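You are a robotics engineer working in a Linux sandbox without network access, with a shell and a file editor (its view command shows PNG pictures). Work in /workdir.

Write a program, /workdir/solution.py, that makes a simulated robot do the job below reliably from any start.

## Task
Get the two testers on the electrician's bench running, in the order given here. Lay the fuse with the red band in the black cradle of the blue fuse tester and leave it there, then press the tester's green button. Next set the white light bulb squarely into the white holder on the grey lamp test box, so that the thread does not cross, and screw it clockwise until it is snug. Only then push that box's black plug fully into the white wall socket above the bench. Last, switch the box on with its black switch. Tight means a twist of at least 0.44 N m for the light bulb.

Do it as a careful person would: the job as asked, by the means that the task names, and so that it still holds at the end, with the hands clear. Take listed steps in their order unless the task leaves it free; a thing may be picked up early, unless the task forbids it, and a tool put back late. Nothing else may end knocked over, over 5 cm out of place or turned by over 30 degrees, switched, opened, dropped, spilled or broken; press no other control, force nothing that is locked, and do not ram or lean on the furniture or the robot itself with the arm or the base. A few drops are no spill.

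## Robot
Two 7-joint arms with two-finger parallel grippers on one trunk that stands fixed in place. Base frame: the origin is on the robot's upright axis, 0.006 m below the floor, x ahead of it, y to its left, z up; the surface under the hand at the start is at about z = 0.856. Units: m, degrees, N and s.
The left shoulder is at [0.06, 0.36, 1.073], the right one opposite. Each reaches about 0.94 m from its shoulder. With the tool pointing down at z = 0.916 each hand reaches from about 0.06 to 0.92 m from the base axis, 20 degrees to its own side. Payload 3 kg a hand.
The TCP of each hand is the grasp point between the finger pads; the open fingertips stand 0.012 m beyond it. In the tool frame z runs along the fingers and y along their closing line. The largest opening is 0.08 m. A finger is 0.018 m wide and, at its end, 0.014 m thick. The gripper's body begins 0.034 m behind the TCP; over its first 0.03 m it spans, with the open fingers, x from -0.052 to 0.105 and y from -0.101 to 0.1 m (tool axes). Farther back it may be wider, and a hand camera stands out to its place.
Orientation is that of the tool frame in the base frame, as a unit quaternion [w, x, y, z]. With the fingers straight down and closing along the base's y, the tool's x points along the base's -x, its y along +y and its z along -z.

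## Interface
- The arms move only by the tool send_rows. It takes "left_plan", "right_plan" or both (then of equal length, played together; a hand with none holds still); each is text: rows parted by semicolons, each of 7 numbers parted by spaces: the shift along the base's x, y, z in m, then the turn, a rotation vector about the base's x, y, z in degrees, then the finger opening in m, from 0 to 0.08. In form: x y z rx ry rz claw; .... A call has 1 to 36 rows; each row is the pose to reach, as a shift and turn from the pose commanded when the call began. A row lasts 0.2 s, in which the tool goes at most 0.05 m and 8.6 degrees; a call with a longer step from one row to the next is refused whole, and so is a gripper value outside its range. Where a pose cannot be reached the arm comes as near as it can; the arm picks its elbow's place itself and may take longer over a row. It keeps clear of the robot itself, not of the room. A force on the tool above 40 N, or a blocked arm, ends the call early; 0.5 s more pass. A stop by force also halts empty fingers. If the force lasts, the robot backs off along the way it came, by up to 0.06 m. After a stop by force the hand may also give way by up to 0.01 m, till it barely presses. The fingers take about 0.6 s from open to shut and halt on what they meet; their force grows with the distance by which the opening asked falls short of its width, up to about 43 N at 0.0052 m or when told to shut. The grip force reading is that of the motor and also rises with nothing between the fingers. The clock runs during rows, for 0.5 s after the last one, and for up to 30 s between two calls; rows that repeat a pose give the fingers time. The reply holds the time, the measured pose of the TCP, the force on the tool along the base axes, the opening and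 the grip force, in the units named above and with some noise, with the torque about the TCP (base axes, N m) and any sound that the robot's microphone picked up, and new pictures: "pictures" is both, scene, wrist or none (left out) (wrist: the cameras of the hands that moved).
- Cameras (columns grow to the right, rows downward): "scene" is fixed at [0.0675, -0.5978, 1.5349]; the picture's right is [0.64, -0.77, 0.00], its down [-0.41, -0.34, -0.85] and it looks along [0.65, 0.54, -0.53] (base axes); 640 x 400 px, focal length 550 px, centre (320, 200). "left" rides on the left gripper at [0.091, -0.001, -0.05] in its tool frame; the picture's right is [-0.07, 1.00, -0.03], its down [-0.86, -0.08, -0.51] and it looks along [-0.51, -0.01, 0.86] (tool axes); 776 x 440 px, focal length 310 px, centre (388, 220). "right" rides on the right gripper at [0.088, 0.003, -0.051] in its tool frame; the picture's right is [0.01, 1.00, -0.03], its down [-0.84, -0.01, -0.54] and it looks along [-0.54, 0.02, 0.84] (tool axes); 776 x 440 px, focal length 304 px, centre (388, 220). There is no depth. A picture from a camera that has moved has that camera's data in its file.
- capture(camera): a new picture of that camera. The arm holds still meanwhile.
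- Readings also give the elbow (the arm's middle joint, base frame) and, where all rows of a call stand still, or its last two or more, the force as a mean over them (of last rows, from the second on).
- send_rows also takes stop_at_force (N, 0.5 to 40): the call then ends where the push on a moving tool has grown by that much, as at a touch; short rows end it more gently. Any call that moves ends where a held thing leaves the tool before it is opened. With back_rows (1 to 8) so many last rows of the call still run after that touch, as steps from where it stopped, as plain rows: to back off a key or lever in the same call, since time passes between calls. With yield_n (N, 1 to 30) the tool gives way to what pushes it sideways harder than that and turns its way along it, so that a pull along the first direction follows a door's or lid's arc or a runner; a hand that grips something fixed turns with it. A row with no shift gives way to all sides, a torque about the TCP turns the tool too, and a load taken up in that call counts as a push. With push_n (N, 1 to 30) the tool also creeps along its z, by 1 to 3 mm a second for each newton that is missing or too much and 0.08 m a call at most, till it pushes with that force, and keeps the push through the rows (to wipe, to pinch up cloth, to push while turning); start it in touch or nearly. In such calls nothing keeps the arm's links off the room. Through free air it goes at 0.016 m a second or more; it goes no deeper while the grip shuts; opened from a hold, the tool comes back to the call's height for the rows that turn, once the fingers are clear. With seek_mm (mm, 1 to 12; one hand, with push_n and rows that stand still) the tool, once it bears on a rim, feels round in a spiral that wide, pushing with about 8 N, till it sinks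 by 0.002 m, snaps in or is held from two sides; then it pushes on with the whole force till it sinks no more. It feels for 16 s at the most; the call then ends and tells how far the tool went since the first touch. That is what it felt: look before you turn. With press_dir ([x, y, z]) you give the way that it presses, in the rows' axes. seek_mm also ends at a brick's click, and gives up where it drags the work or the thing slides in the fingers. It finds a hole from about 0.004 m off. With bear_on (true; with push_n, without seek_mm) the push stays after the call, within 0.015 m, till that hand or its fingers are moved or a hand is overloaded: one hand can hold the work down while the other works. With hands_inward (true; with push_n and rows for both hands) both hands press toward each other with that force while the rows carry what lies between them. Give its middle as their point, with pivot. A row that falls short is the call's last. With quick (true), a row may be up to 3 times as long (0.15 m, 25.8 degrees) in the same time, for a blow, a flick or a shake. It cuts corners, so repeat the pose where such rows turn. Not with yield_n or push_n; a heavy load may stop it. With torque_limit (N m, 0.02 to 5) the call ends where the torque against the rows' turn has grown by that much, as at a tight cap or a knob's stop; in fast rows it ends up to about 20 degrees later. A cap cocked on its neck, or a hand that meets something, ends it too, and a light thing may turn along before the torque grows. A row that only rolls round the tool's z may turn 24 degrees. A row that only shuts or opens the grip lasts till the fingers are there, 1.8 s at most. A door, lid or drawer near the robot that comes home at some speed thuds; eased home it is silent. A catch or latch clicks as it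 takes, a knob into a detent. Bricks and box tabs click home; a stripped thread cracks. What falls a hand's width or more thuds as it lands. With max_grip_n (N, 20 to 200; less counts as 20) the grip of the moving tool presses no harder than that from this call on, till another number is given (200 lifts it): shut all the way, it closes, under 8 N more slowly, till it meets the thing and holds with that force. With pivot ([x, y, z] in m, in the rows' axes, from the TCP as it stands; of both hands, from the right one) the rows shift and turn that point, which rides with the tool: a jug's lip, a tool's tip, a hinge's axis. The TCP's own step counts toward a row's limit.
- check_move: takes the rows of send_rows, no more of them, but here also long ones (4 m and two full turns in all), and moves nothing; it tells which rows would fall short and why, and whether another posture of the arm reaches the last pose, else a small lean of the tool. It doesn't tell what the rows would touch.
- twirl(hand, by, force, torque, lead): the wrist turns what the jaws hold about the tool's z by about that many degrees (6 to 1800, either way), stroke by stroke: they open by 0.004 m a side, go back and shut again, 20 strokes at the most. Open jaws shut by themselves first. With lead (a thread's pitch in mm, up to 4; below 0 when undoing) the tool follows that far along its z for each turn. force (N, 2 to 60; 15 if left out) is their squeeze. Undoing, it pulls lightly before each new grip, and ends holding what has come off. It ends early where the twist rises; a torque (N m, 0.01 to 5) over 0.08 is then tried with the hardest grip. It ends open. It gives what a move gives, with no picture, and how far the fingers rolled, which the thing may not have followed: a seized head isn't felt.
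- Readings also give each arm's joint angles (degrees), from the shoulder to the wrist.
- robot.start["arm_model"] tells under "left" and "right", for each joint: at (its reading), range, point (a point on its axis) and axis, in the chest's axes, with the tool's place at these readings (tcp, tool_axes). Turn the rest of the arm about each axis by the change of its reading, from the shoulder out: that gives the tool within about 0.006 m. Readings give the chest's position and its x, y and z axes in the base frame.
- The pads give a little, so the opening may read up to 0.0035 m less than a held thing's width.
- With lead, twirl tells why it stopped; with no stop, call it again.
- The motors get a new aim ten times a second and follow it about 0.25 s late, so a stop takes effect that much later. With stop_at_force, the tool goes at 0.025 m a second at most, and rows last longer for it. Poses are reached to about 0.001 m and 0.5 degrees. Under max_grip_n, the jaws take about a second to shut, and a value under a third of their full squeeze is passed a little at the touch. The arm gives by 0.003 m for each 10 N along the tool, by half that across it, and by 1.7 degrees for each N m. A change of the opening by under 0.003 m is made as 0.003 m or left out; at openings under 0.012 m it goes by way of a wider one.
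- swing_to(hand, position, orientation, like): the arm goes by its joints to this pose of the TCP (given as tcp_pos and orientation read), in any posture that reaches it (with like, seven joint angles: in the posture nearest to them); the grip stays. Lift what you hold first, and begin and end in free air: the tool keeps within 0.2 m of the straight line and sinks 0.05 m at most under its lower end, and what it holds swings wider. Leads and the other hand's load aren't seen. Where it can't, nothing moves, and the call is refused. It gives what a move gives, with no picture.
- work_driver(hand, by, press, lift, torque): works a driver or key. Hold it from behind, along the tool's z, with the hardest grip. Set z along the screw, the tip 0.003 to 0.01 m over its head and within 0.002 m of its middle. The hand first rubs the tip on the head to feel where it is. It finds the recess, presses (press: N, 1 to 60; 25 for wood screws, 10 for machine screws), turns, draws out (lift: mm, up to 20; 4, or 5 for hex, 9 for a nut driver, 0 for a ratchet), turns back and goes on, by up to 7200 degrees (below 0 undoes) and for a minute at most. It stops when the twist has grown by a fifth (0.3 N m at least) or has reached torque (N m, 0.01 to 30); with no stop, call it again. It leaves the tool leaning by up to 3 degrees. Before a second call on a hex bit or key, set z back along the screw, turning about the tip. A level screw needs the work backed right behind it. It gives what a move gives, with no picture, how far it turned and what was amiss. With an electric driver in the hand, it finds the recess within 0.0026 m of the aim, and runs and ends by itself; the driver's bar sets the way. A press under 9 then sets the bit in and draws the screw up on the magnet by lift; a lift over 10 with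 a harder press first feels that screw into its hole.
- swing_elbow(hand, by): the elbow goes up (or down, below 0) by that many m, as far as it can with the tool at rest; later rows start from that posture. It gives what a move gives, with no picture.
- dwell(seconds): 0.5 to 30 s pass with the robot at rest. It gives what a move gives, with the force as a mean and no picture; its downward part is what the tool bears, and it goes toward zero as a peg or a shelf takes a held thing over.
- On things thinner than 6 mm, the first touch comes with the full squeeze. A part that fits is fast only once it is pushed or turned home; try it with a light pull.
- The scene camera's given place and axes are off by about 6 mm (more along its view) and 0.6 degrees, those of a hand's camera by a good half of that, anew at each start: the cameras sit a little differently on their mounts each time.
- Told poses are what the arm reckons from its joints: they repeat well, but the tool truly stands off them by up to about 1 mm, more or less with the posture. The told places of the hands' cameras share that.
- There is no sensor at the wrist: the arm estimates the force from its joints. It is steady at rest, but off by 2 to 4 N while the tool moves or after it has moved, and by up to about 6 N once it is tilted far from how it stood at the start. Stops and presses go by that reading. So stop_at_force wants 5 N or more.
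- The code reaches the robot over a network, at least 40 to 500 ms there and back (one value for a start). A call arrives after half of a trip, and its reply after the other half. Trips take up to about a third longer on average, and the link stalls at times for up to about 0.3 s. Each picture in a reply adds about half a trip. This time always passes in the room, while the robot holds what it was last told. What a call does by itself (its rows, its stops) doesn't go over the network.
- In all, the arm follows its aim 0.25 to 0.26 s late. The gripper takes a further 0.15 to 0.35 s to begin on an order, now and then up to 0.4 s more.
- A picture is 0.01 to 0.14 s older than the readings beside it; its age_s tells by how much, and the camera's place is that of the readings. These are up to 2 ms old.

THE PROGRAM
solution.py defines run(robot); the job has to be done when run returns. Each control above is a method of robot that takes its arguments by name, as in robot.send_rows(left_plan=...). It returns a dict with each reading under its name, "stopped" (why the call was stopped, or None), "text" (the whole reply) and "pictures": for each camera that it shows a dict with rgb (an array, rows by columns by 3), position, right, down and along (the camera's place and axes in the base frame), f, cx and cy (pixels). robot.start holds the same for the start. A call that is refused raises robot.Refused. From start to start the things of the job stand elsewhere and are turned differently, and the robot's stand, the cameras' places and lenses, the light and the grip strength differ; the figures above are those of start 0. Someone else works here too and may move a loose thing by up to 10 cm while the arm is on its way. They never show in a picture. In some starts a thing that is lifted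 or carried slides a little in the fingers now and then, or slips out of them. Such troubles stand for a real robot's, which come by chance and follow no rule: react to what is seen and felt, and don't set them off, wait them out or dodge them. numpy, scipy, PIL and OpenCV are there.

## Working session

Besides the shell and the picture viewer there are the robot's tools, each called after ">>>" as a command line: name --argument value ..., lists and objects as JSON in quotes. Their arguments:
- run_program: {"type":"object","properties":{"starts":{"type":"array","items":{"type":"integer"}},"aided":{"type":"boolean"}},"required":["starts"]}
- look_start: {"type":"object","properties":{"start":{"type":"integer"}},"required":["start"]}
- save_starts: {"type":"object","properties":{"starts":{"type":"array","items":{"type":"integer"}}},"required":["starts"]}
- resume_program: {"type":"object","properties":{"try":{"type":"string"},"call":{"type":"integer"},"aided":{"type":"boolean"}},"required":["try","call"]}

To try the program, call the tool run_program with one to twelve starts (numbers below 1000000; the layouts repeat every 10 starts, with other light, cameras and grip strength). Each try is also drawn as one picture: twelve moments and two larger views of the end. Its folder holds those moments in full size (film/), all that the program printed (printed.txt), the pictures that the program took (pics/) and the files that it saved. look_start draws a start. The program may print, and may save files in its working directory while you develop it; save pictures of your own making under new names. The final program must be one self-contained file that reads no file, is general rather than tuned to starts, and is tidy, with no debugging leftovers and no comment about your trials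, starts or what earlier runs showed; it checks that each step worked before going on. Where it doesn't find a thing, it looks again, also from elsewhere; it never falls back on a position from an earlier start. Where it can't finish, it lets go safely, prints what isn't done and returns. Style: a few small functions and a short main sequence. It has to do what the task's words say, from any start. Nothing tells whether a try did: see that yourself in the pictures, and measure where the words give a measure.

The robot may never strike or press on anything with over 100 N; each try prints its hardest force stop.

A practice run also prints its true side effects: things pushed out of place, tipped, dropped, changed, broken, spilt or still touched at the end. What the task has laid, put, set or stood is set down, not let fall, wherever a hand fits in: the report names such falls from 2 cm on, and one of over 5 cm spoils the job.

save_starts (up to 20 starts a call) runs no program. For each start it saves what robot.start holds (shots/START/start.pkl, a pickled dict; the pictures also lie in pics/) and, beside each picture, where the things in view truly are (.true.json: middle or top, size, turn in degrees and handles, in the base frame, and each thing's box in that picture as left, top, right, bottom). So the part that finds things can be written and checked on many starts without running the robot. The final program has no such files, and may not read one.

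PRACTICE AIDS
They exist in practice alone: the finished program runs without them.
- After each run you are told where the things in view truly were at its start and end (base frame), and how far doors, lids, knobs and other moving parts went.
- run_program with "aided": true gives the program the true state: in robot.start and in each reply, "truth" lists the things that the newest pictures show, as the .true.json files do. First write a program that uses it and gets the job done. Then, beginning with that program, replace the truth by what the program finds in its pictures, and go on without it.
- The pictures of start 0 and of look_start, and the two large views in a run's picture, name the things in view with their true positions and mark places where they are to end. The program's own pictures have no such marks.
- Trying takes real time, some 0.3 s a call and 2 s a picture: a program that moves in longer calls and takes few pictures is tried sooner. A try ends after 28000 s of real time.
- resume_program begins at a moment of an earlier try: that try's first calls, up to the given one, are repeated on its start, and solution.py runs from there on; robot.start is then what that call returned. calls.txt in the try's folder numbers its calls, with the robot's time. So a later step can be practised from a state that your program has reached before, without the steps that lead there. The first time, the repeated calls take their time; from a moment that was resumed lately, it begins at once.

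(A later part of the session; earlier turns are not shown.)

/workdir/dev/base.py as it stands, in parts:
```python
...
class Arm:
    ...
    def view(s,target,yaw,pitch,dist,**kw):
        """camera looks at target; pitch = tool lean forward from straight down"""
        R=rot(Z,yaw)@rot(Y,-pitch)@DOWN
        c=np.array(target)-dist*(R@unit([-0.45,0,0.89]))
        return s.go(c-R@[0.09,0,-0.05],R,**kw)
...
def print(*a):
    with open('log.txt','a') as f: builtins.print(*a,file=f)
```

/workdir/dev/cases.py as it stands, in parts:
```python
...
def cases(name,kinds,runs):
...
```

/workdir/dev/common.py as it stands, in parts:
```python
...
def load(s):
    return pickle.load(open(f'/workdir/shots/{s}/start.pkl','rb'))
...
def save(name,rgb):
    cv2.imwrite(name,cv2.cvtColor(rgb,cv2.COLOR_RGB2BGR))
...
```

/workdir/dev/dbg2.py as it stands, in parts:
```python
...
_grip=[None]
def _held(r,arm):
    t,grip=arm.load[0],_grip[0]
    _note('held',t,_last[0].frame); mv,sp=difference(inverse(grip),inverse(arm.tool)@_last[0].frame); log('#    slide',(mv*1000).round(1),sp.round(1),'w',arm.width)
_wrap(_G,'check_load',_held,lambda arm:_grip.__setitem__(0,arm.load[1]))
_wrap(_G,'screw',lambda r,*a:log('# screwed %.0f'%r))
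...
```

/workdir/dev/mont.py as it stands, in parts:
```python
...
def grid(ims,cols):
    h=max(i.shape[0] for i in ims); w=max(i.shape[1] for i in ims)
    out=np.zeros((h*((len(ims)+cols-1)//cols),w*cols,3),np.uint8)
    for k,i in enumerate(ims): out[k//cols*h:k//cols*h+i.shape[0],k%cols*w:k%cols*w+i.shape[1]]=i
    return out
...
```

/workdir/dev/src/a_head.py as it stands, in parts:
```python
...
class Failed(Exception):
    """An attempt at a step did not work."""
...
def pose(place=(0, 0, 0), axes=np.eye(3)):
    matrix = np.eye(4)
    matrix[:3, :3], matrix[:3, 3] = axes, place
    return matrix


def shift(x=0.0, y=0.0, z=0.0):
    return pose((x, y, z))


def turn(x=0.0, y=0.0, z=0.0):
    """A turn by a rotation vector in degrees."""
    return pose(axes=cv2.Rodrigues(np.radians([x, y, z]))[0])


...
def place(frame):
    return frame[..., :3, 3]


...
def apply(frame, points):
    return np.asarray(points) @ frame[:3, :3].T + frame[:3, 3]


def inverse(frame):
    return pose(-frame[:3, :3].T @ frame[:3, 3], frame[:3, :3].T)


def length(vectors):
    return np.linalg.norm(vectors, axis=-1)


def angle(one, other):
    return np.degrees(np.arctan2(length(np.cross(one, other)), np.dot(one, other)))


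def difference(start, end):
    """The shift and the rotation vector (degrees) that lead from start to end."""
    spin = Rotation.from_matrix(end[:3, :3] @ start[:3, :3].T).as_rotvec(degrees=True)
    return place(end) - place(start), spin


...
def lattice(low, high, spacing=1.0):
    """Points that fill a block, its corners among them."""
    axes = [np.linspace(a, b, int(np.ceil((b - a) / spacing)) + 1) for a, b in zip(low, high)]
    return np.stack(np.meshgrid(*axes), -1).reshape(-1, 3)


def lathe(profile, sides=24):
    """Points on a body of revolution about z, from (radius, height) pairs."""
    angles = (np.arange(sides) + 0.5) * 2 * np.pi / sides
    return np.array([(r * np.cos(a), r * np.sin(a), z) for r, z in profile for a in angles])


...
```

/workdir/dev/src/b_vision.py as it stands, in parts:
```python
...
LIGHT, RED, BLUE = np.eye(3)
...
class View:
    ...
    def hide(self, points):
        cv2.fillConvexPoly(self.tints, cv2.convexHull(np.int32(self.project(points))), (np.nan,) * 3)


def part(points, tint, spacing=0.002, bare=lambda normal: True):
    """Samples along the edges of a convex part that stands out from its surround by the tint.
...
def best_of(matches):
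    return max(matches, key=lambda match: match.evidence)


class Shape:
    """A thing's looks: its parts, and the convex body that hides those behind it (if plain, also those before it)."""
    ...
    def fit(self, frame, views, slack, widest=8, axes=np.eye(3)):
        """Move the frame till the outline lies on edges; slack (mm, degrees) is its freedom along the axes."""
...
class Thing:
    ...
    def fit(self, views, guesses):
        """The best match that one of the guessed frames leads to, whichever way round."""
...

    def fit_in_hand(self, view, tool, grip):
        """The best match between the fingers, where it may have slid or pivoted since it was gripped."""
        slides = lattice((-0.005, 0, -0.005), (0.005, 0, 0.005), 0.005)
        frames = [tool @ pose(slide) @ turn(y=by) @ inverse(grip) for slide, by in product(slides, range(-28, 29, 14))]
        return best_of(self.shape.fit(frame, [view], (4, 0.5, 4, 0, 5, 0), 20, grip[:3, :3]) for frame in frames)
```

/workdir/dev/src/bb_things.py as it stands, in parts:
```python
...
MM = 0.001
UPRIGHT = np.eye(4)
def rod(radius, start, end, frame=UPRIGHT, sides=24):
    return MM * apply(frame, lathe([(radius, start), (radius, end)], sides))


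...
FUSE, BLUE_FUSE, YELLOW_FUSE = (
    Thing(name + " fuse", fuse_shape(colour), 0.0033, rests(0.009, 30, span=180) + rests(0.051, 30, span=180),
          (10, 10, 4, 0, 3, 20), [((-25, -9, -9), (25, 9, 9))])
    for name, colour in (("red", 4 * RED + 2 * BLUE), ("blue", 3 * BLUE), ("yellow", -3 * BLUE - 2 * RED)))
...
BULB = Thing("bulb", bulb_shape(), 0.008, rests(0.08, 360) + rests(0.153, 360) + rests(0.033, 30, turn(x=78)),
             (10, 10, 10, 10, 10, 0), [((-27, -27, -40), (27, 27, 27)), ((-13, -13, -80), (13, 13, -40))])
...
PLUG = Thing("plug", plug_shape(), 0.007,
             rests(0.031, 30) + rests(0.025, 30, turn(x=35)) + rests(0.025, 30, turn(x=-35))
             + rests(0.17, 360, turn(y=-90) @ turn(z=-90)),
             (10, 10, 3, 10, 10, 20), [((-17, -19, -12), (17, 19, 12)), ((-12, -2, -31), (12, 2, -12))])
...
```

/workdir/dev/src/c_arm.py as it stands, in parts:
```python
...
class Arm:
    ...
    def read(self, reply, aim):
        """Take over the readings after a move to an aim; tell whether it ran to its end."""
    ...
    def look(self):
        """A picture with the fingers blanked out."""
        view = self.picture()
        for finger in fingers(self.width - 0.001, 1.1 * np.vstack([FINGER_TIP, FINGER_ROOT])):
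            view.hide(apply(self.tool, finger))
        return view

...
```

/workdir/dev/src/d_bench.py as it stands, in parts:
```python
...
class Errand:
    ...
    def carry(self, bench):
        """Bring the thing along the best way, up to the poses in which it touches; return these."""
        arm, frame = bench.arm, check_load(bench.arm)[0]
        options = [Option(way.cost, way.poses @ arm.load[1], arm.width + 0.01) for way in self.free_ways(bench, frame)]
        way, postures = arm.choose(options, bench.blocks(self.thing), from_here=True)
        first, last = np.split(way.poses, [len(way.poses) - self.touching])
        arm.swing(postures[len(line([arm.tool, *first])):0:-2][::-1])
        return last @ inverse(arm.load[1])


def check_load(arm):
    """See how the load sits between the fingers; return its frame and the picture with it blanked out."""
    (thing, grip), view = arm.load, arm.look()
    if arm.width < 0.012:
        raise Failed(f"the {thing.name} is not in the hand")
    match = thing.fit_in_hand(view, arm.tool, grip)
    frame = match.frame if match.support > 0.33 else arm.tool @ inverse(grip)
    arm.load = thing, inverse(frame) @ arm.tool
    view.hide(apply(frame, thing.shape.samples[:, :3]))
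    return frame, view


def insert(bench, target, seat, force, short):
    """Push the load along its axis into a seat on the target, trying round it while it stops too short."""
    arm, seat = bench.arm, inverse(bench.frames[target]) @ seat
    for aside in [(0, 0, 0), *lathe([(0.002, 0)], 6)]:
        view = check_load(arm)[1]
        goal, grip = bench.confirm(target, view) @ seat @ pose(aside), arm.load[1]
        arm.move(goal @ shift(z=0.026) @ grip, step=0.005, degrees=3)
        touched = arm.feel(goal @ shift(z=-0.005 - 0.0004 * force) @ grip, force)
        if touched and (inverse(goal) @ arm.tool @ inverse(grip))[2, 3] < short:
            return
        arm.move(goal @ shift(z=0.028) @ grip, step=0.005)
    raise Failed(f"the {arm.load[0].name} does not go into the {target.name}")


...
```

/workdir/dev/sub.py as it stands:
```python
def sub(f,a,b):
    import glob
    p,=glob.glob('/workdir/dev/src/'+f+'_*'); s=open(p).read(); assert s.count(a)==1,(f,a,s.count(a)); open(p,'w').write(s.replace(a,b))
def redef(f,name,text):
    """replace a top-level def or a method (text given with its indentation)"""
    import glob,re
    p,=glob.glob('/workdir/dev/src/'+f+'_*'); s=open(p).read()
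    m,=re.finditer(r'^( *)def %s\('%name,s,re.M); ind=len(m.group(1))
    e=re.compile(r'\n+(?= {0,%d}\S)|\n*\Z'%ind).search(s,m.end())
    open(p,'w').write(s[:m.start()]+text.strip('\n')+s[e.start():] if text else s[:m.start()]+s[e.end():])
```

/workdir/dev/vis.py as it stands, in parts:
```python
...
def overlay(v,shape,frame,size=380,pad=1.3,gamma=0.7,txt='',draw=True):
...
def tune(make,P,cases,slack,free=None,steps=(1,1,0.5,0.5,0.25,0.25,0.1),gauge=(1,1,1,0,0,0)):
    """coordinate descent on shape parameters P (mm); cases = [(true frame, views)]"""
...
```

View /tmp/m.png

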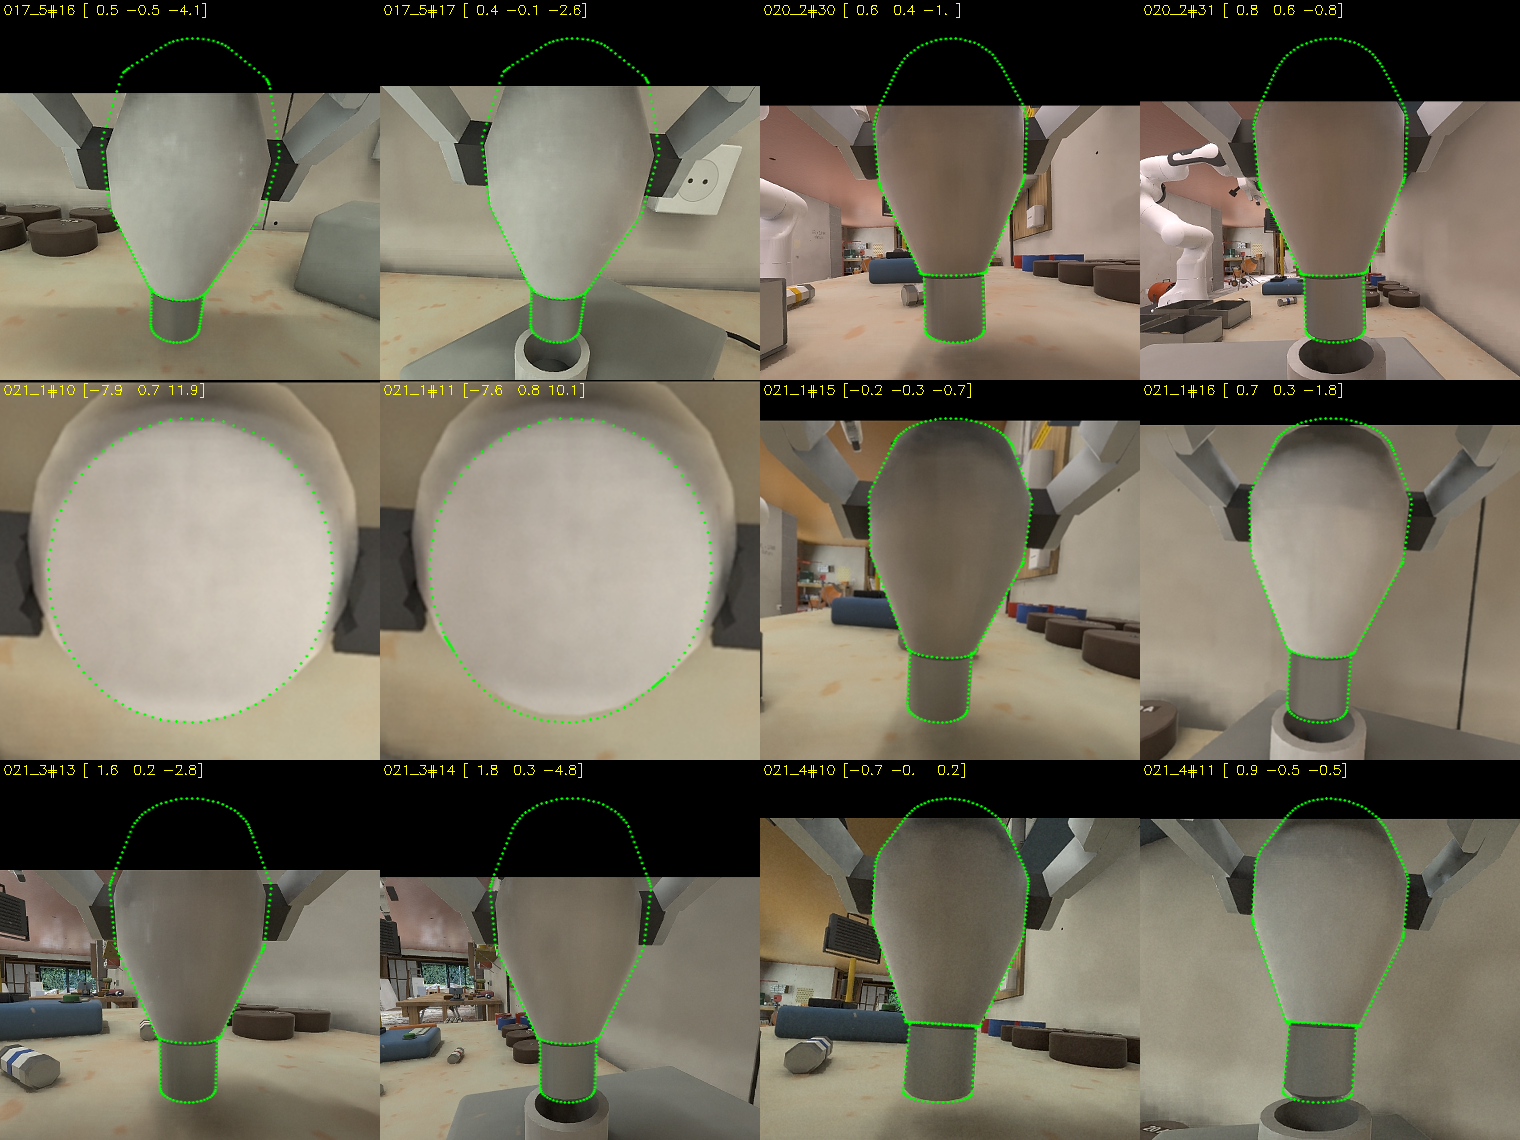

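```bash
cd /workdir && cat > /tmp/t.py <<'E'
import sys,time; sys.path.insert(0,'/workdir/dev')
from cases import *
CS=[c for c in cases('bulb',('held','confirm','fit'),['017','020','021']) if c.t['tilt']<=1 and max(length(place(v.camera)-c.t['centre']) for v in c.views)<.3]
print([c.kind[0] for c in CS])
def make(r0,z0,r1,z1,r2,z2,r3,z3,r4,z4,rc,zc):
    glass = MM * lathe([(r0,z0),(r1,z1),(r2,z2),(r3,z3),(r4,z4)])
    return Shape(glass, part(glass, 6 * LIGHT + 12 * BLUE),part(glass, -6 * LIGHT - 12 * BLUE), part(rod(rc, zc, z0), -10 * LIGHT))
P=dict(r0=14,z0=-55.5,r1=29,z1=-20.4,r2=29,z2=-.4,r3=23,z3=17.2,r4=11,z4=25,rc=12.5,zc=-80)
P,M=tune(make,P,[(pose(c.t['centre'])@shift(z=.0265),c.views) for c in CS],(1,1,1,.3,.3,0),steps=(1,.5,.5,.25,.25))
E
timeout 550 python3 /tmp/t.py &
cat > /tmp/t4.py <<'E'
import sys,time; sys.path.insert(0,'/workdir/dev')
from cases import *
ims=[]
for c in cases('red fuse',('held','confirm'),['017','020','021']):
    v=c.views[0]; T=pose(c.t['centre'])@turn(z=c.t['yaw'])
    ims.append(overlay(v,FUSE.shape,c.frame,380,1.25,.8,c.id+' %s'%((place(c.frame)-c.t['centre'])@v.tool[:3,:3]*1000).round(1)))
save('/tmp/m.png',grid(ims[:12],5))
E
python3 /tmp/t4.py; wait
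```

```text
['f', 'c', 'h', 'f', 'c', 'h', 'h', 'f', 'c', 'h', 'h', 'f', 'c', 'h', 'h', 'f', 'c', 'h', 'h', 'f', 'c', 'h', 'f', 'c', 'h', 'h']
0.341 {'r0': 14, 'z0': -55.5, 'r1': 29.5, 'z1': -19.9, 'r2': 30.25, 'z2': -0.9, 'r3': 21.5, 'z3': 18.2, 'r4': 9.5, 'z4': 25, 'rc': 13.0, 'zc': -79.5} 
 med [-0.27  0.06  0.12 -0.   -0.04  0.  ] sd [0.49 0.52 0.56 0.11 0.13 0.  ] support [0.41 0.4  0.46 0.44 0.46 0.5  0.45 0.41 0.47 0.4  0.37 0.41 0.48 0.41 0.41 0.42 0.4  0.45 0.4  0.38 0.43 0.48 0.44 0.45 0.45 0.38]
```

View /tmp/m.png

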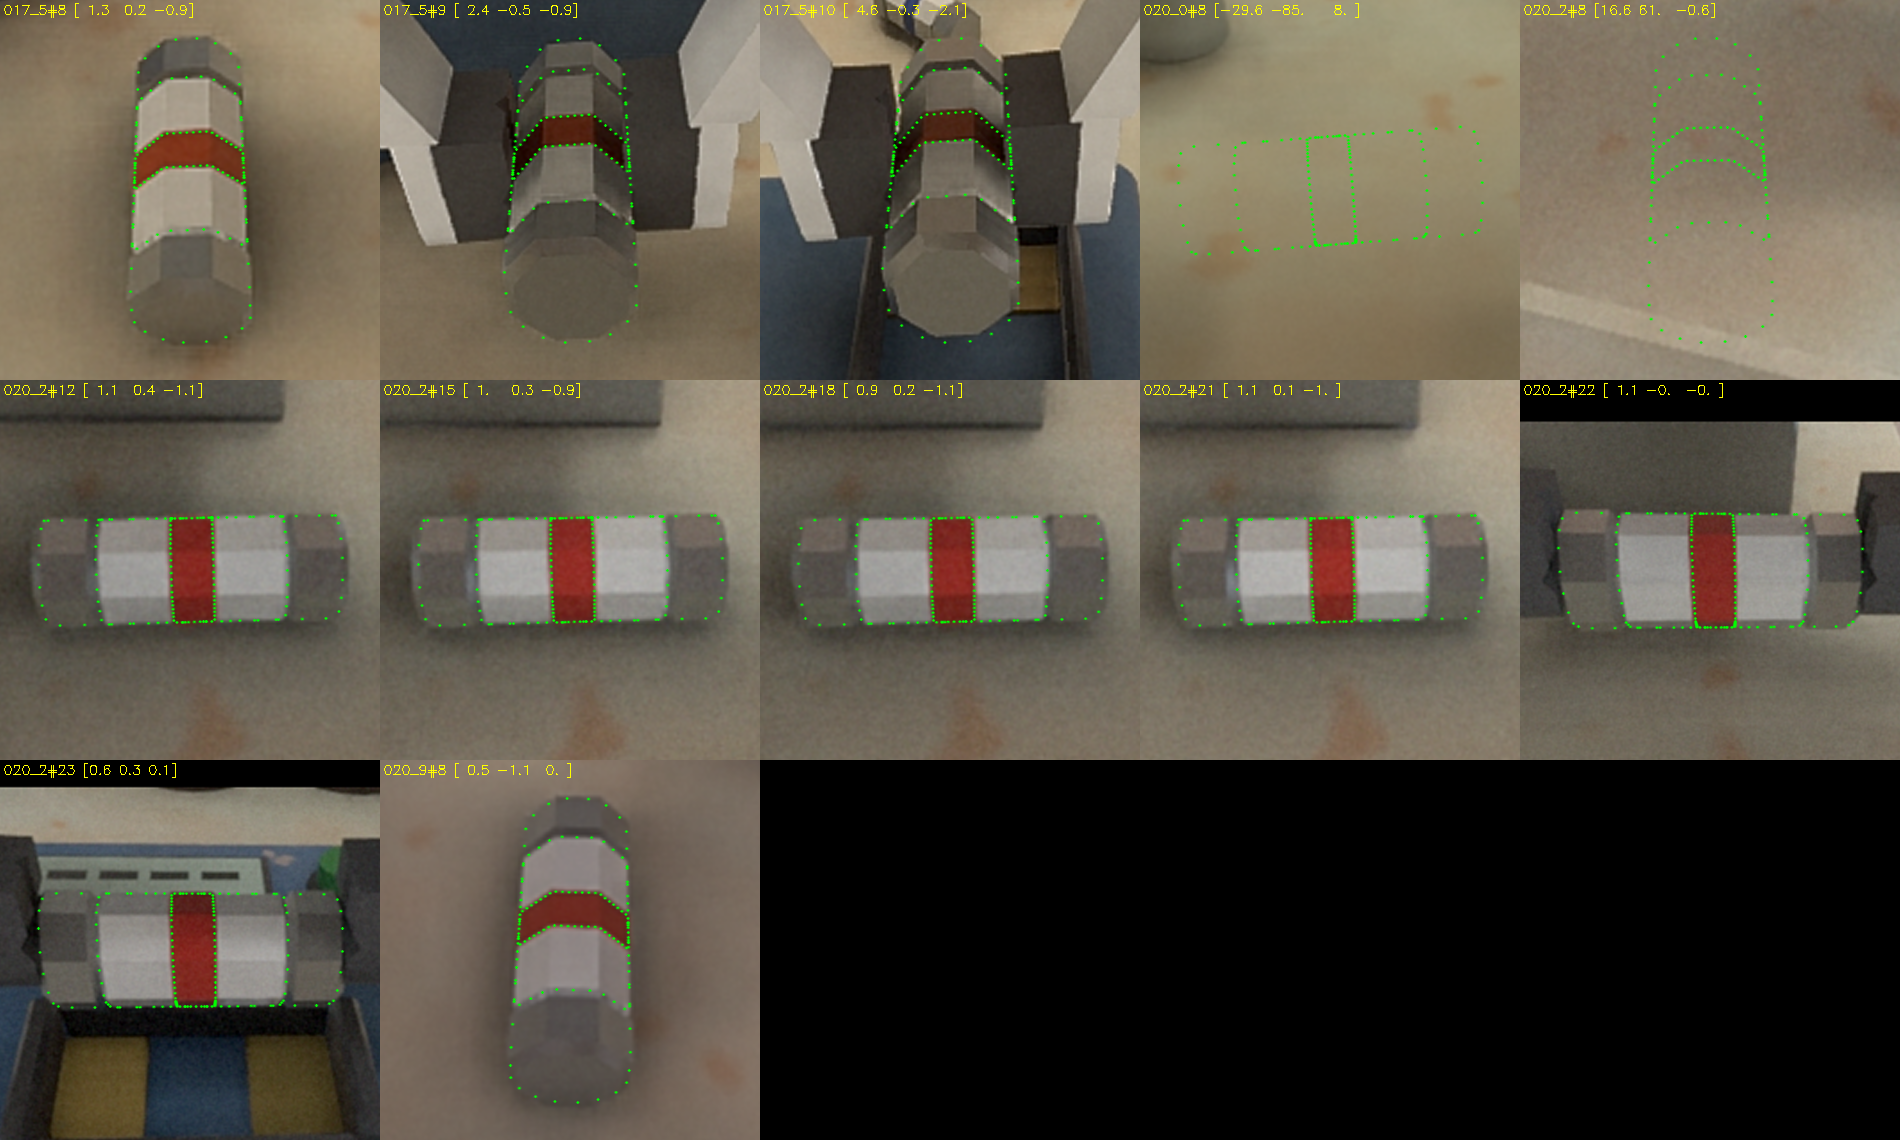

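```bash
cd /workdir && cat > /tmp/t.py <<'E'
import sys,time; sys.path.insert(0,'/workdir/dev')
from cases import *
CS=[c for c in cases('red fuse',('held','confirm','fit'),['017','020','021']) if c.t.get('tilt',0)<=1 and max(length(place(v.camera)-c.t['centre']) for v in c.views)<.3 and length(place(c.frame)-c.t['centre'])<.01]
print([c.kind[0] for c in CS])
def make(rr,rb,rc,re,b,w,c,e):
    ax=turn(y=90); side=lambda normal: abs(normal[0]) < 0.5
    whole=MM*apply(ax,lathe([(re,-e),(rc,-c),(rc,c),(re,e)],8))
    return Shape(rod(rb,-e,e,ax,8), part(rod(rr,-b,b,ax,8), 4 * RED + 2 * BLUE, 0.001, side),
                 part(rod(rb,-w,w,ax,8), 8 * LIGHT, 0.003, side), part(whole, 25 * BLUE, 0.002))
P=dict(rr=9,rb=9,rc=9.3,re=8,b=3.3,w=14.8,c=23,e=24.5)
P,M=tune(make,P,[(pose(c.t['centre'])@turn(z=c.t['yaw']),c.views) for c in CS],(1,1,1,.3,.3,1),steps=(.5,.5,.25,.25,.1),gauge=(0,0,1,0,0,0))
E
timeout 550 python3 /tmp/t.py
```

```text
['f', 'c', 'h', 'f', 'f', 'f', 'f', 'f', 'f', 'f', 'f', 'f', 'f', 'c', 'f', 'c', 'f', 'c', 'f', 'c', 'h', 'f', 'f', 'c', 'h', 'f']
0.636 {'rr': 9.35, 'rb': 9.15, 'rc': 7.95, 're': 4.5, 'b': 3.2, 'w': 14.9, 'c': 23.75, 'e': 24.5} 
 med [-0.11 -0.05  0.25  0.   -0.01 -0.08] sd [0.41 0.37 0.69 0.01 0.02 0.22] support [0.75 0.76 0.53 0.78 0.76 0.76 0.65 0.66 0.67 0.66 0.72 0.74 0.74 0.83 0.72 0.81 0.72 0.81 0.73 0.79 0.49 0.76 0.79 0.79 0.63 0.75]
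```

```bash
cd /workdir && sed -i 's/return Shape(rod(rb,-e,e,ax,8)/return Shape(rod(9,-23,23,ax,8)/; s/^P=dict.*/P=dict(rr=9.2,rb=9.1,rc=9.6,re=8.4,b=3.2,w=14.9,c=23.6,e=24.8)/; s/steps=(.5,.5,.25,.25,.1)/steps=(.1,.1,.1)/' /tmp/t.py && cat >> /tmp/t.py <<'E'
S=make(**P)
ims=[overlay(c.views[0],S,m.frame,380,1.15,.8,c.id) for c,m in zip(CS,M) if c.kind=='held' or c.kind=='confirm']
save('/tmp/m.png',grid(ims[:2]+ims[-3:],5))
E
python3 /tmp/t.py
```

```text
['f', 'c', 'h', 'f', 'f', 'f', 'f', 'f', 'f', 'f', 'f', 'f', 'f', 'c', 'f', 'c', 'f', 'c', 'f', 'c', 'h', 'f', 'f', 'c', 'h', 'f']
0.532 {'rr': 9.4, 'rb': 9.1, 'rc': 9.3, 're': 7.8, 'b': 3.2, 'w': 14.9, 'c': 22.9, 'e': 25.0} 
 med [-0.07 -0.09  0.26  0.    0.   -0.16] sd [0.44 0.37 0.68 0.02 0.03 0.26] support [0.63 0.71 0.47 0.71 0.69 0.68 0.55 0.53 0.55 0.54 0.66 0.62 0.63 0.68 0.61 0.65 0.61 0.69 0.61 0.66 0.45 0.62 0.71 0.71 0.59 0.64]
```

View /tmp/m.png

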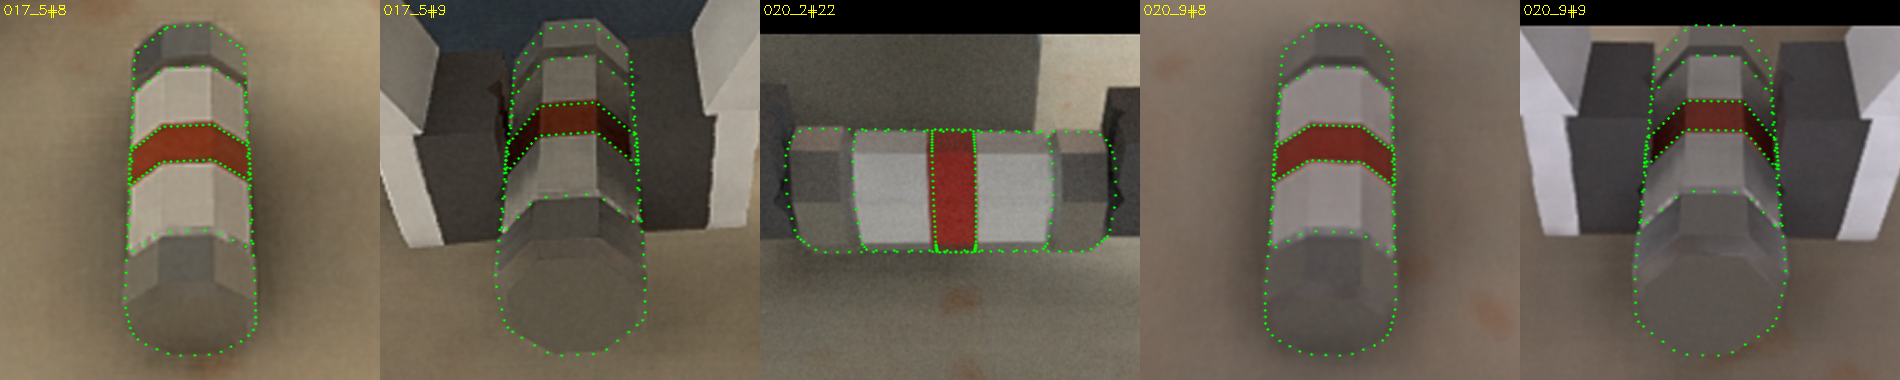

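```bash
cd /workdir && cat > /tmp/e.py <<'E'
import sys; sys.path.insert(0,'/workdir/dev')
from sub import *
redef('bb','fuse_shape','''
def fuse_shape(colour):
    def side(normal):
        return abs(normal[0]) < 0.5

    band, white, core = (rod(radius, -end, end, turn(y=90), 8) for radius, end in ((9.4, 3.2), (9.1, 14.9), (9, 23)))
    whole = MM * apply(turn(y=90), lathe([(7.8, -25), (9.3, -23), (9.3, 23), (7.8, 25)], 8))
    return Shape(core, part(band, colour, 0.001, side), part(white, 8 * LIGHT, 0.003, side), part(whole, 25 * BLUE, 0.003))
''')
redef('bb','bulb_shape','''
def bulb_shape():
    glass = MM * lathe([(14, -55.5), (29.5, -19.9), (30.2, -0.9), (21.5, 18.2), (9.5, 25)])
    return Shape(glass, part(glass, 6 * LIGHT + 12 * BLUE), part(rod(13, -79.5, -55.5), -10 * LIGHT))
''')
E
python3 /tmp/e.py
cat > /tmp/t.py <<'E'
import sys,time; sys.path.insert(0,'/workdir/dev')
from cases import *
def show(c,m,off): F=m.frame; return '%s %.0f sup %.2f ev %.0f'%(((apply(F,off)-c.t['centre'])@c.views[0].tool[:3,:3]*1000).round(1),angle(F[:3,2],(0,0,1))-c.t.get('tilt',0),m.support,m.evidence)
for th,off in((PLUG,-.0095),(BULB,-.0265),(FUSE,0)):
  for c in cases(th.name,('confirm','held'),['017','018','019','020','021']):
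    v=c.views[0]; tool=v.tool
    if c.kind=='confirm': grip=inverse(c.frame)@v.tool@shift(z=.07 if th is BULB else .05); grip[:3,3]=np.round(grip[:3,3],9)*0+{PLUG:(0,0,.004 if grip[2,3]<.0075 else .011),BULB:(0,0,0),FUSE:(0,0,.007)}[th]; continue
    if th is BULB and grip[2,0]>0: continue
    M=[th.shape.fit(tool@pose(s)@turn(y=by)@inverse(grip),[v],(4,.5,4,0,5,0),20,grip[:3,:3]) for s,by in product(lattice((-0.005, 0, -0.005), (0.005, 0, 0.005), 0.005),range(-28,29,14))]
    def ch(m): mv,sp=difference(UPRIGHT,inverse(tool)@m.frame@grip); return length(mv)*1000,sp[1]
    m0=th.shape.fit(tool@inverse(grip),[v],(1,.5,1,0,.5,0),8,grip[:3,:3]); b=best_of(M)
    p=max(M,key=lambda m:m.evidence-ch(m)[0]/2-abs(ch(m)[1])/4)
    print(c.id,th.name[:4],'| stay',show(c,m0,(0,0,off)),'| prior',show(c,p,(0,0,off)),'%.0fmm %.0fdeg'%ch(p),'| best %.0f'%b.evidence)
    grip=inverse((p if p.evidence>m0.evidence+8 else m0).frame)@tool
E
python3 /tmp/t.py | sed 's/  */ /g'
```

```text
017_5#23 plug | stay [-0.3 -0.6 -0.4] -1 sup 0.66 ev 39 | prior [ 0.3 -0.6 -0.8] 0 sup 0.68 ev 41 0mm 1deg | best 41
017_5#24 plug | stay [-0.9 0.2 0.2] -1 sup 0.67 ev 39 | prior [-1. 0.2 0.2] -1 sup 0.68 ev 40 1mm -1deg | best 40
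020_2#36 plug | stay [ 0.8 0.4 -0.5] 0 sup 0.74 ev 35 | prior [ 0.8 0.4 -0.5] 1 sup 0.75 ev 36 0mm 1deg | best 36
020_2#37 plug | stay [-0.6 0.2 0.4] 0 sup 0.74 ev 36 | prior [-0.5 0.2 0.5] 0 sup 0.75 ev 36 1mm 1deg | best 36
021_1#20 plug | stay [-1.3 0.7 -0.8] -10 sup 0.41 ev 8 | prior [-6.8 1. 0.7] -9 sup 0.44 ev 10 6mm -1deg | best 11
021_1#24 plug | stay [ 0.3 -0.1 -0.6] -0 sup 0.64 ev 25 | prior [ 0.7 -0.1 -0.8] -0 sup 0.65 ev 26 1mm 0deg | best 26
021_1#25 plug | stay [ 0.2 0.5 -0.6] 0 sup 0.47 ev 13 | prior [ 0.3 0.6 -0.7] 0 sup 0.47 ev 13 0mm -0deg | best 13
021_3#20 plug | stay [-0.5 0.4 0.1] -0 sup 0.33 ev 2 | prior [-0.8 0.5 0.1] -1 sup 0.35 ev 3 2mm -1deg | best 4
021_3#23 plug | stay [-1.6 -0.4 -1.7] -27 sup 0.13 ev -8 | prior [ 0.4 -0.4 0.6] 3 sup 0.74 ev 35 9mm -30deg | best 35
021_3#24 plug | stay [ 0.5 -0.4 0.7] 3 sup 0.73 ev 34 | prior [ 0.4 -0.4 0.7] 3 sup 0.74 ev 35 0mm -0deg | best 35
021_3#27 plug | stay [-12.8 -5.2 3.4] 26 sup 0.12 ev -22 | prior [-11.1 -5.3 -4.8] 36 sup 0.10 ev -13 8mm 13deg | best -13
021_3#30 plug | stay [-1.9 -0.9 0.7] 1 sup 0.46 ev 14 | prior [ 0.9 -0.3 -0.6] -2 sup 0.65 ev 30 2mm 4deg | best 30
021_3#31 plug | stay [-0.7 -0.5 -0. ] 2 sup 0.48 ev 15 | prior [-0.5 -0.4 -0.1] 2 sup 0.50 ev 16 0mm 0deg | best 16
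021_4#19 plug | stay [-1.2 0.2 0.3] -0 sup 0.56 ev 21 | prior [-2.9 0.1 1.1] 0 sup 0.60 ev 24 3mm 0deg | best 24
021_4#22 plug | stay [0.3 0.3 0.1] -0 sup 0.64 ev 20 | prior [ 1.3 0.2 -0.6] 0 sup 0.69 ev 22 2mm 0deg | best 27
021_4#23 plug | stay [ 0.3 -0.1 0.2] -1 sup 0.55 ev 15 | prior [1.7 0. 2.9] 11 sup 0.63 ev 25 4mm 11deg | best 25
017_5#16 bulb | stay [-2. -0.4 0.5] 0 sup 0.61 ev 35 | prior [-2.3 -0.4 1. ] 0 sup 0.62 ev 37 2mm 0deg | best 37
017_5#17 bulb | stay [-1.3 -0. 0.7] -0 sup 0.45 ev 16 | prior [-1.4 0. 0.7] 0 sup 0.46 ev 17 1mm 1deg | best 17
020_2#30 bulb | stay [0.4 0.3 0.1] 1 sup 0.59 ev 32 | prior [ 0.4 0.3 -0.1] 1 sup 0.61 ev 33 1mm -0deg | best 33
020_2#31 bulb | stay [0.5 0.6 0.3] -0 sup 0.47 ev 18 | prior [ 0.6 0.4 -0.3] -0 sup 0.52 ev 23 0mm -2deg | best 23
021_1#15 bulb | stay [-0.1 -0.3 -0.9] 0 sup 0.58 ev 36 | prior [-0.1 -0.3 -0.9] 1 sup 0.58 ev 36 2mm -1deg | best 36
021_1#16 bulb | stay [-0. 0.3 -0.1] 0 sup 0.54 ev 31 | prior [-0.1 0.3 0.1] 0 sup 0.54 ev 31 1mm -0deg | best 31
021_3#13 bulb | stay [0.4 0. 0.5] 1 sup 0.45 ev 15 | prior [ 1.3 -0. -1.8] 2 sup 0.56 ev 27 4mm -2deg | best 27
021_3#14 bulb | stay [ 1. 0.5 -2.8] -3 sup 0.39 ev 8 | prior [ 1.1 0.5 -3.1] -2 sup 0.41 ev 10 1mm 1deg | best 10
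021_4#10 bulb | stay [-0.9 -0.1 -0.1] 0 sup 0.59 ev 37 | prior [-1.4 0. 1.6] 2 sup 0.59 ev 41 2mm 1deg | best 41
021_4#11 bulb | stay [ 0.2 -0.3 -0.1] 0 sup 0.55 ev 31 | prior [-0.3 -0.2 1.9] -0 sup 0.60 ev 44 3mm 2deg | best 44
021_4#13 bulb | stay [-0.7 0.6 1.4] -2 sup 0.62 ev 46 | prior [-0.9 0.7 1.8] -2 sup 0.61 ev 46 1mm 0deg | best 46
021_4#15 bulb | stay [-0.6 0.2 1.3] -2 sup 0.61 ev 44 | prior [-0.5 0.2 1.2] -2 sup 0.61 ev 45 1mm 0deg | best 45
017_5#9 red | stay [ 2. -0.4 -0.1] 0 sup 0.50 ev 13 | prior [ 2.4 -0.5 -0.3] 0 sup 0.51 ev 14 1mm -0deg | best 15
017_5#10 red | stay [ 2.4 -0.2 -0.5] -0 sup 0.44 ev 9 | prior [ 2.9 -0.2 -0.9] -1 sup 0.46 ev 10 1mm -0deg | best 12
020_2#22 red | stay [ 0.6 -0.1 0.4] 0 sup 0.44 ev 17 | prior [-1. -0.1 0.7] 15 sup 0.51 ev 28 2mm -14deg | best 28
020_2#23 red | stay [-1.3 0.1 -1.6] 11 sup 0.33 ev 0 | prior [ 1.7 0.2 -0.8] 15 sup 0.48 ev 23 4mm -4deg | best 27
020_9#9 red | stay [ 0.4 -0. 0.2] 0 sup 0.61 ev 20 | prior [-0.7 -0.1 0.7] 2 sup 0.67 ev 23 1mm -2deg | best 23
020_9#10 red | stay [ 0.1 -1.4 0.4] -0 sup 0.49 ev 12 | prior [-0.8 -1.4 0.9] -1 sup 0.50 ev 13 0mm -1deg | best 13
```

```bash
cd /workdir && cat > /tmp/e.py <<'E'
import sys; sys.path.insert(0,'/workdir/dev')
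from sub import *
redef('b','fit_in_hand','''
    def fit_in_hand(self, view, tool, grip):
        """The match between the fingers: as it was gripped, unless it clearly has slid or pivoted since."""
        def likelihood(match):
            slide, pivot = difference(tool, match.frame @ grip)
            return match.evidence - 500 * length(slide) - length(pivot) / 4

        fit = partial(self.shape.fit, views=[view], axes=grip[:3, :3])
        changes = product(lattice((-0.007, 0, -0.007), (0.007, 0, 0.007), 0.007), range(-28, 29, 14))
        stayed = fit(tool @ inverse(grip), slack=(1, 0.5, 1, 0, 0.5, 0))
        moved = max((fit(tool @ pose(slide) @ turn(y=pivot) @ inverse(grip), slack=(4, 0.5, 4, 0, 5, 0), widest=20)
                     for slide, pivot in changes), key=likelihood)
        return moved if moved.support > stayed.support + 0.15 else stayed
''')
redef('d','check_load','''
def check_load(arm):
    """See how the load sits between the fingers; return its match and the picture with it blanked out."""
    (thing, grip), view = arm.load, arm.look()
    if arm.width < 0.012:
        raise Failed(f"the {thing.name} is not in the hand")
    match = thing.fit_in_hand(view, arm.tool, grip)
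    arm.load = thing, inverse(match.frame) @ arm.tool
    view.hide(apply(match.frame, thing.shape.samples[:, :3]))
    return match, view
''')
sub('d','check_load(bench.arm)[0]\n','check_load(bench.arm)[0].frame\n')
sub('d','''        view = check_load(arm)[1]
''','''        match, view = check_load(arm)
        if match.support < 0.22:
            raise Failed(f"the {arm.load[0].name} sits askew in the hand")
''')
E
python3 /tmp/e.py; python3 - <<'E'
s=open('/workdir/dev/dbg2.py').read()
s=s.replace("""    t,grip=arm.load[0],_grip[0]
""","""    t,grip=arm.load[0],_grip[0]; _last[0]=r[0]
""")
open('/workdir/dev/dbg2.py','w').write(s)
E
dev/mk && dev/pp fuse,button 0 1 2 3 4 5 6 7 8 9 | cut -c1-200;  dev/pp all 18 3 | cut -c1-420
```

```text
Traceback (most recent call last):
  File "/workdir/dev/plan.py", line 112, in <module>
    for n in sys.argv[2:]: test(n,step)
                           ~~~~^^^^^^^^
  File "/workdir/dev/plan.py", line 106, in test
    try: ok=not persist(g,b,int(os.environ.get('A',1)))
                ~~~~~~~^^^^^^^^^^^^^^^^^^^^^^^^^^^^^^^^
  File "<string>", line 193, in persist
  File "/workdir/dev/plan.py", line 103, in g
    try: f(b)
         ~^^^
  File "<string>", line 40, in lay_the_fuse
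  File "<string>", line 197, in fetch
  File "<string>", line 201, in carry
AttributeError: 'numpy.ndarray' object has no attribute 'frame'. Did you mean: 'trace'?
Traceback (most recent call last):
  File "/workdir/dev/plan.py", line 112, in <module>
    for n in sys.argv[2:]: test(n,step)
                           ~~~~^^^^^^^^
  File "/workdir/dev/plan.py", line 106, in test
    try: ok=not persist(g,b,int(os.environ.get('A',1)))
                ~~~~~~~^^^^^^^^^^^^^^^^^^^^^^^^^^^^^^^^
  File "<string>", line 193, in persist
  File "/workdir/dev/plan.py", line 103, in g
    try: f(b)
         ~^^^
  File "<string>", line 40, in lay_the_fuse
  File "<string>", line 197, in fetch
  File "<string>", line 201, in carry
AttributeError: 'numpy.ndarray' object has no attribute 'frame'. Did you mean: 'trace'?
Traceback (most recent call last):
  File "/workdir/dev/plan.py", line 112, in <module>
    for n in sys.argv[2:]: test(n,step)
                           ~~~~^^^^^^^^
  File "/workdir/dev/plan.py", line 106, in test
    try: ok=not persist(g,b,int(os.environ.get('A',1)))
                ~~~~~~~^^^^^^^^^^^^^^^^^^^^^^^^^^^^^^^^
  File "<string>", line 193, in persist
  File "/workdir/dev/plan.py", line 103, in g
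    try: f(b)
         ~^^^
  File "<string>", line 40, in lay_the_fuse
  File "<string>", line 197, in fetch
  File "<string>", line 201, in carry
AttributeError: 'numpy.ndarray' object has no attribute 'frame'. Did you mean: 'trace'?
Traceback (most recent call last):
  File "/workdir/dev/plan.py", line 112, in <module>
    for n in sys.argv[2:]: test(n,step)
                           ~~~~^^^^^^^^
  File "/workdir/dev/plan.py", line 106, in test
    try: ok=not persist(g,b,int(os.environ.get('A',1)))
                ~~~~~~~^^^^^^^^^^^^^^^^^^^^^^^^^^^^^^^^
  File "<string>", line 193, in persist
  File "/workdir/dev/plan.py", line 103, in g
    try: f(b)
         ~^^^
  File "<string>", line 40, in lay_the_fuse
  File "<string>", line 197, in fetch
  File "<string>", line 201, in carry
AttributeError: 'numpy.ndarray' object has no attribute 'frame'. Did you mean: 'trace'?
Traceback (most recent call last):
  File "/workdir/dev/plan.py", line 112, in <module>
    for n in sys.argv[2:]: test(n,step)
                           ~~~~^^^^^^^^
  File "/workdir/dev/plan.py", line 106, in test
    try: ok=not persist(g,b,int(os.environ.get('A',1)))
                ~~~~~~~^^^^^^^^^^^^^^^^^^^^^^^^^^^^^^^^
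  File "<string>", line 193, in persist
  File "/workdir/dev/plan.py", line 103, in g
    try: f(b)
         ~^^^
  File "<string>", line 40, in lay_the_fuse
  File "<string>", line 197, in fetch
  File "<string>", line 201, in carry
AttributeError: 'numpy.ndarray' object has no attribute 'frame'. Did you mean: 'trace'?
Traceback (most recent call last):
  File "/workdir/dev/plan.py", line 112, in <module>
    for n in sys.argv[2:]: test(n,step)
                           ~~~~^^^^^^^^
  File "/workdir/dev/plan.py", line 106, in test
    try: ok=not persist(g,b,int(os.environ.get('A',1)))
                ~~~~~~~^^^^^^^^^^^^^^^^^^^^^^^^^^^^^^^^
  File "<string>", line 193, in persist
  File "/workdir/dev/plan.py", line 103, in g
    try: f(b)
         ~^^^
  File "<string>", line 40, in lay_the_fuse
  File "<string>", line 197, in fetch
  File "<string>", line 201, in carry
AttributeError: 'numpy.ndarray' object has no attribute 'frame'. Did you mean: 'trace'?
Traceback (most recent call last):
  File "/workdir/dev/plan.py", line 112, in <module>
    for n in sys.argv[2:]: test(n,step)
                           ~~~~^^^^^^^^
  File "/workdir/dev/plan.py", line 106, in test
    try: ok=not persist(g,b,int(os.environ.get('A',1)))
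                ~~~~~~~^^^^^^^^^^^^^^^^^^^^^^^^^^^^^^^^
  File "<string>", line 193, in persist
  File "/workdir/dev/plan.py", line 103, in g
    try: f(b)
         ~^^^
  File "<string>", line 40, in lay_the_fuse
  File "<string>", line 197, in fetch
  File "<string>", line 201, in carry
AttributeError: 'numpy.ndarray' object has no attribute 'frame'. Did you mean: 'trace'?
Traceback (most recent call last):
  File "/workdir/dev/plan.py", line 112, in <module>
    for n in sys.argv[2:]: test(n,step)
                           ~~~~^^^^^^^^
  File "/workdir/dev/plan.py", line 106, in test
    try: ok=not persist(g,b,int(os.environ.get('A',1)))
                ~~~~~~~^^^^^^^^^^^^^^^^^^^^^^^^^^^^^^^^
  File "<string>", line 193, in persist
  File "/workdir/dev/plan.py", line 103, in g
    try: f(b)
         ~^^^
  File "<string>", line 40, in lay_the_fuse
  File "<string>", line 197, in fetch
  File "<string>", line 201, in carry
AttributeError: 'numpy.ndarray' object has no attribute 'frame'. Did you mean: 'trace'?
Traceback (most recent call last):
  File "/workdir/dev/plan.py", line 112, in <module>
    for n in sys.argv[2:]: test(n,step)
                           ~~~~^^^^^^^^
  File "/workdir/dev/plan.py", line 106, in test
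    try: ok=not persist(g,b,int(os.environ.get('A',1)))
                ~~~~~~~^^^^^^^^^^^^^^^^^^^^^^^^^^^^^^^^
  File "<string>", line 193, in persist
  File "/workdir/dev/plan.py", line 103, in g
    try: f(b)
         ~^^^
  File "<string>", line 40, in lay_the_fuse
  File "<string>", line 197, in fetch
  File "<string>", line 201, in carry
AttributeError: 'numpy.ndarray' object has no attribute 'frame'. Did you mean: 'trace'?
Traceback (most recent call last):
  File "/workdir/dev/plan.py", line 112, in <module>
    for n in sys.argv[2:]: test(n,step)
                           ~~~~^^^^^^^^
  File "/workdir/dev/plan.py", line 106, in test
    try: ok=not persist(g,b,int(os.environ.get('A',1)))
                ~~~~~~~^^^^^^^^^^^^^^^^^^^^^^^^^^^^^^^^
  File "<string>", line 193, in persist
  File "/workdir/dev/plan.py", line 103, in g
    try: f(b)
         ~^^^
  File "<string>", line 40, in lay_the_fuse
  File "<string>", line 197, in fetch
  File "<string>", line 201, in carry
AttributeError: 'numpy.ndarray' object has no attribute 'frame'. Did you mean: 'trace'?
Traceback (most recent call last):
  File "/workdir/dev/plan.py", line 112, in <module>
    for n in sys.argv[2:]: test(n,step)
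                           ~~~~^^^^^^^^
  File "/workdir/dev/plan.py", line 106, in test
    try: ok=not persist(g,b,int(os.environ.get('A',1)))
                ~~~~~~~^^^^^^^^^^^^^^^^^^^^^^^^^^^^^^^^
  File "<string>", line 193, in persist
  File "/workdir/dev/plan.py", line 103, in g
    try: f(b)
         ~^^^
  File "/workdir/dev/plan.py", line 79, in everything
    make_room_at_the_box(b); r=b.arm.robot
    ~~~~~~~~~~~~~~~~~~~~^^^
  File "<string>", line 91, in make_room_at_the_box
  File "<string>", line 193, in persist
  File "<string>", line 79, in free_the_plug
  File "<string>", line 317, in make_way
  File "<string>", line 197, in fetch
  File "<string>", line 201, in carry
AttributeError: 'numpy.ndarray' object has no attribute 'frame'. Did you mean: 'trace'?
Traceback (most recent call last):
  File "/workdir/dev/plan.py", line 112, in <module>
    for n in sys.argv[2:]: test(n,step)
                           ~~~~^^^^^^^^
  File "/workdir/dev/plan.py", line 106, in test
    try: ok=not persist(g,b,int(os.environ.get('A',1)))
                ~~~~~~~^^^^^^^^^^^^^^^^^^^^^^^^^^^^^^^^
  File "<string>", line 193, in persist
  File "/workdir/dev/plan.py", line 103, in g
    try: f(b)
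         ~^^^
  File "/workdir/dev/plan.py", line 79, in everything
    make_room_at_the_box(b); r=b.arm.robot
    ~~~~~~~~~~~~~~~~~~~~^^^
  File "<string>", line 91, in make_room_at_the_box
  File "<string>", line 193, in persist
  File "<string>", line 79, in free_the_plug
  File "<string>", line 317, in make_way
  File "<string>", line 197, in fetch
  File "<string>", line 201, in carry
AttributeError: 'numpy.ndarray' object has no attribute 'frame'. Did you mean: 'trace'?
```

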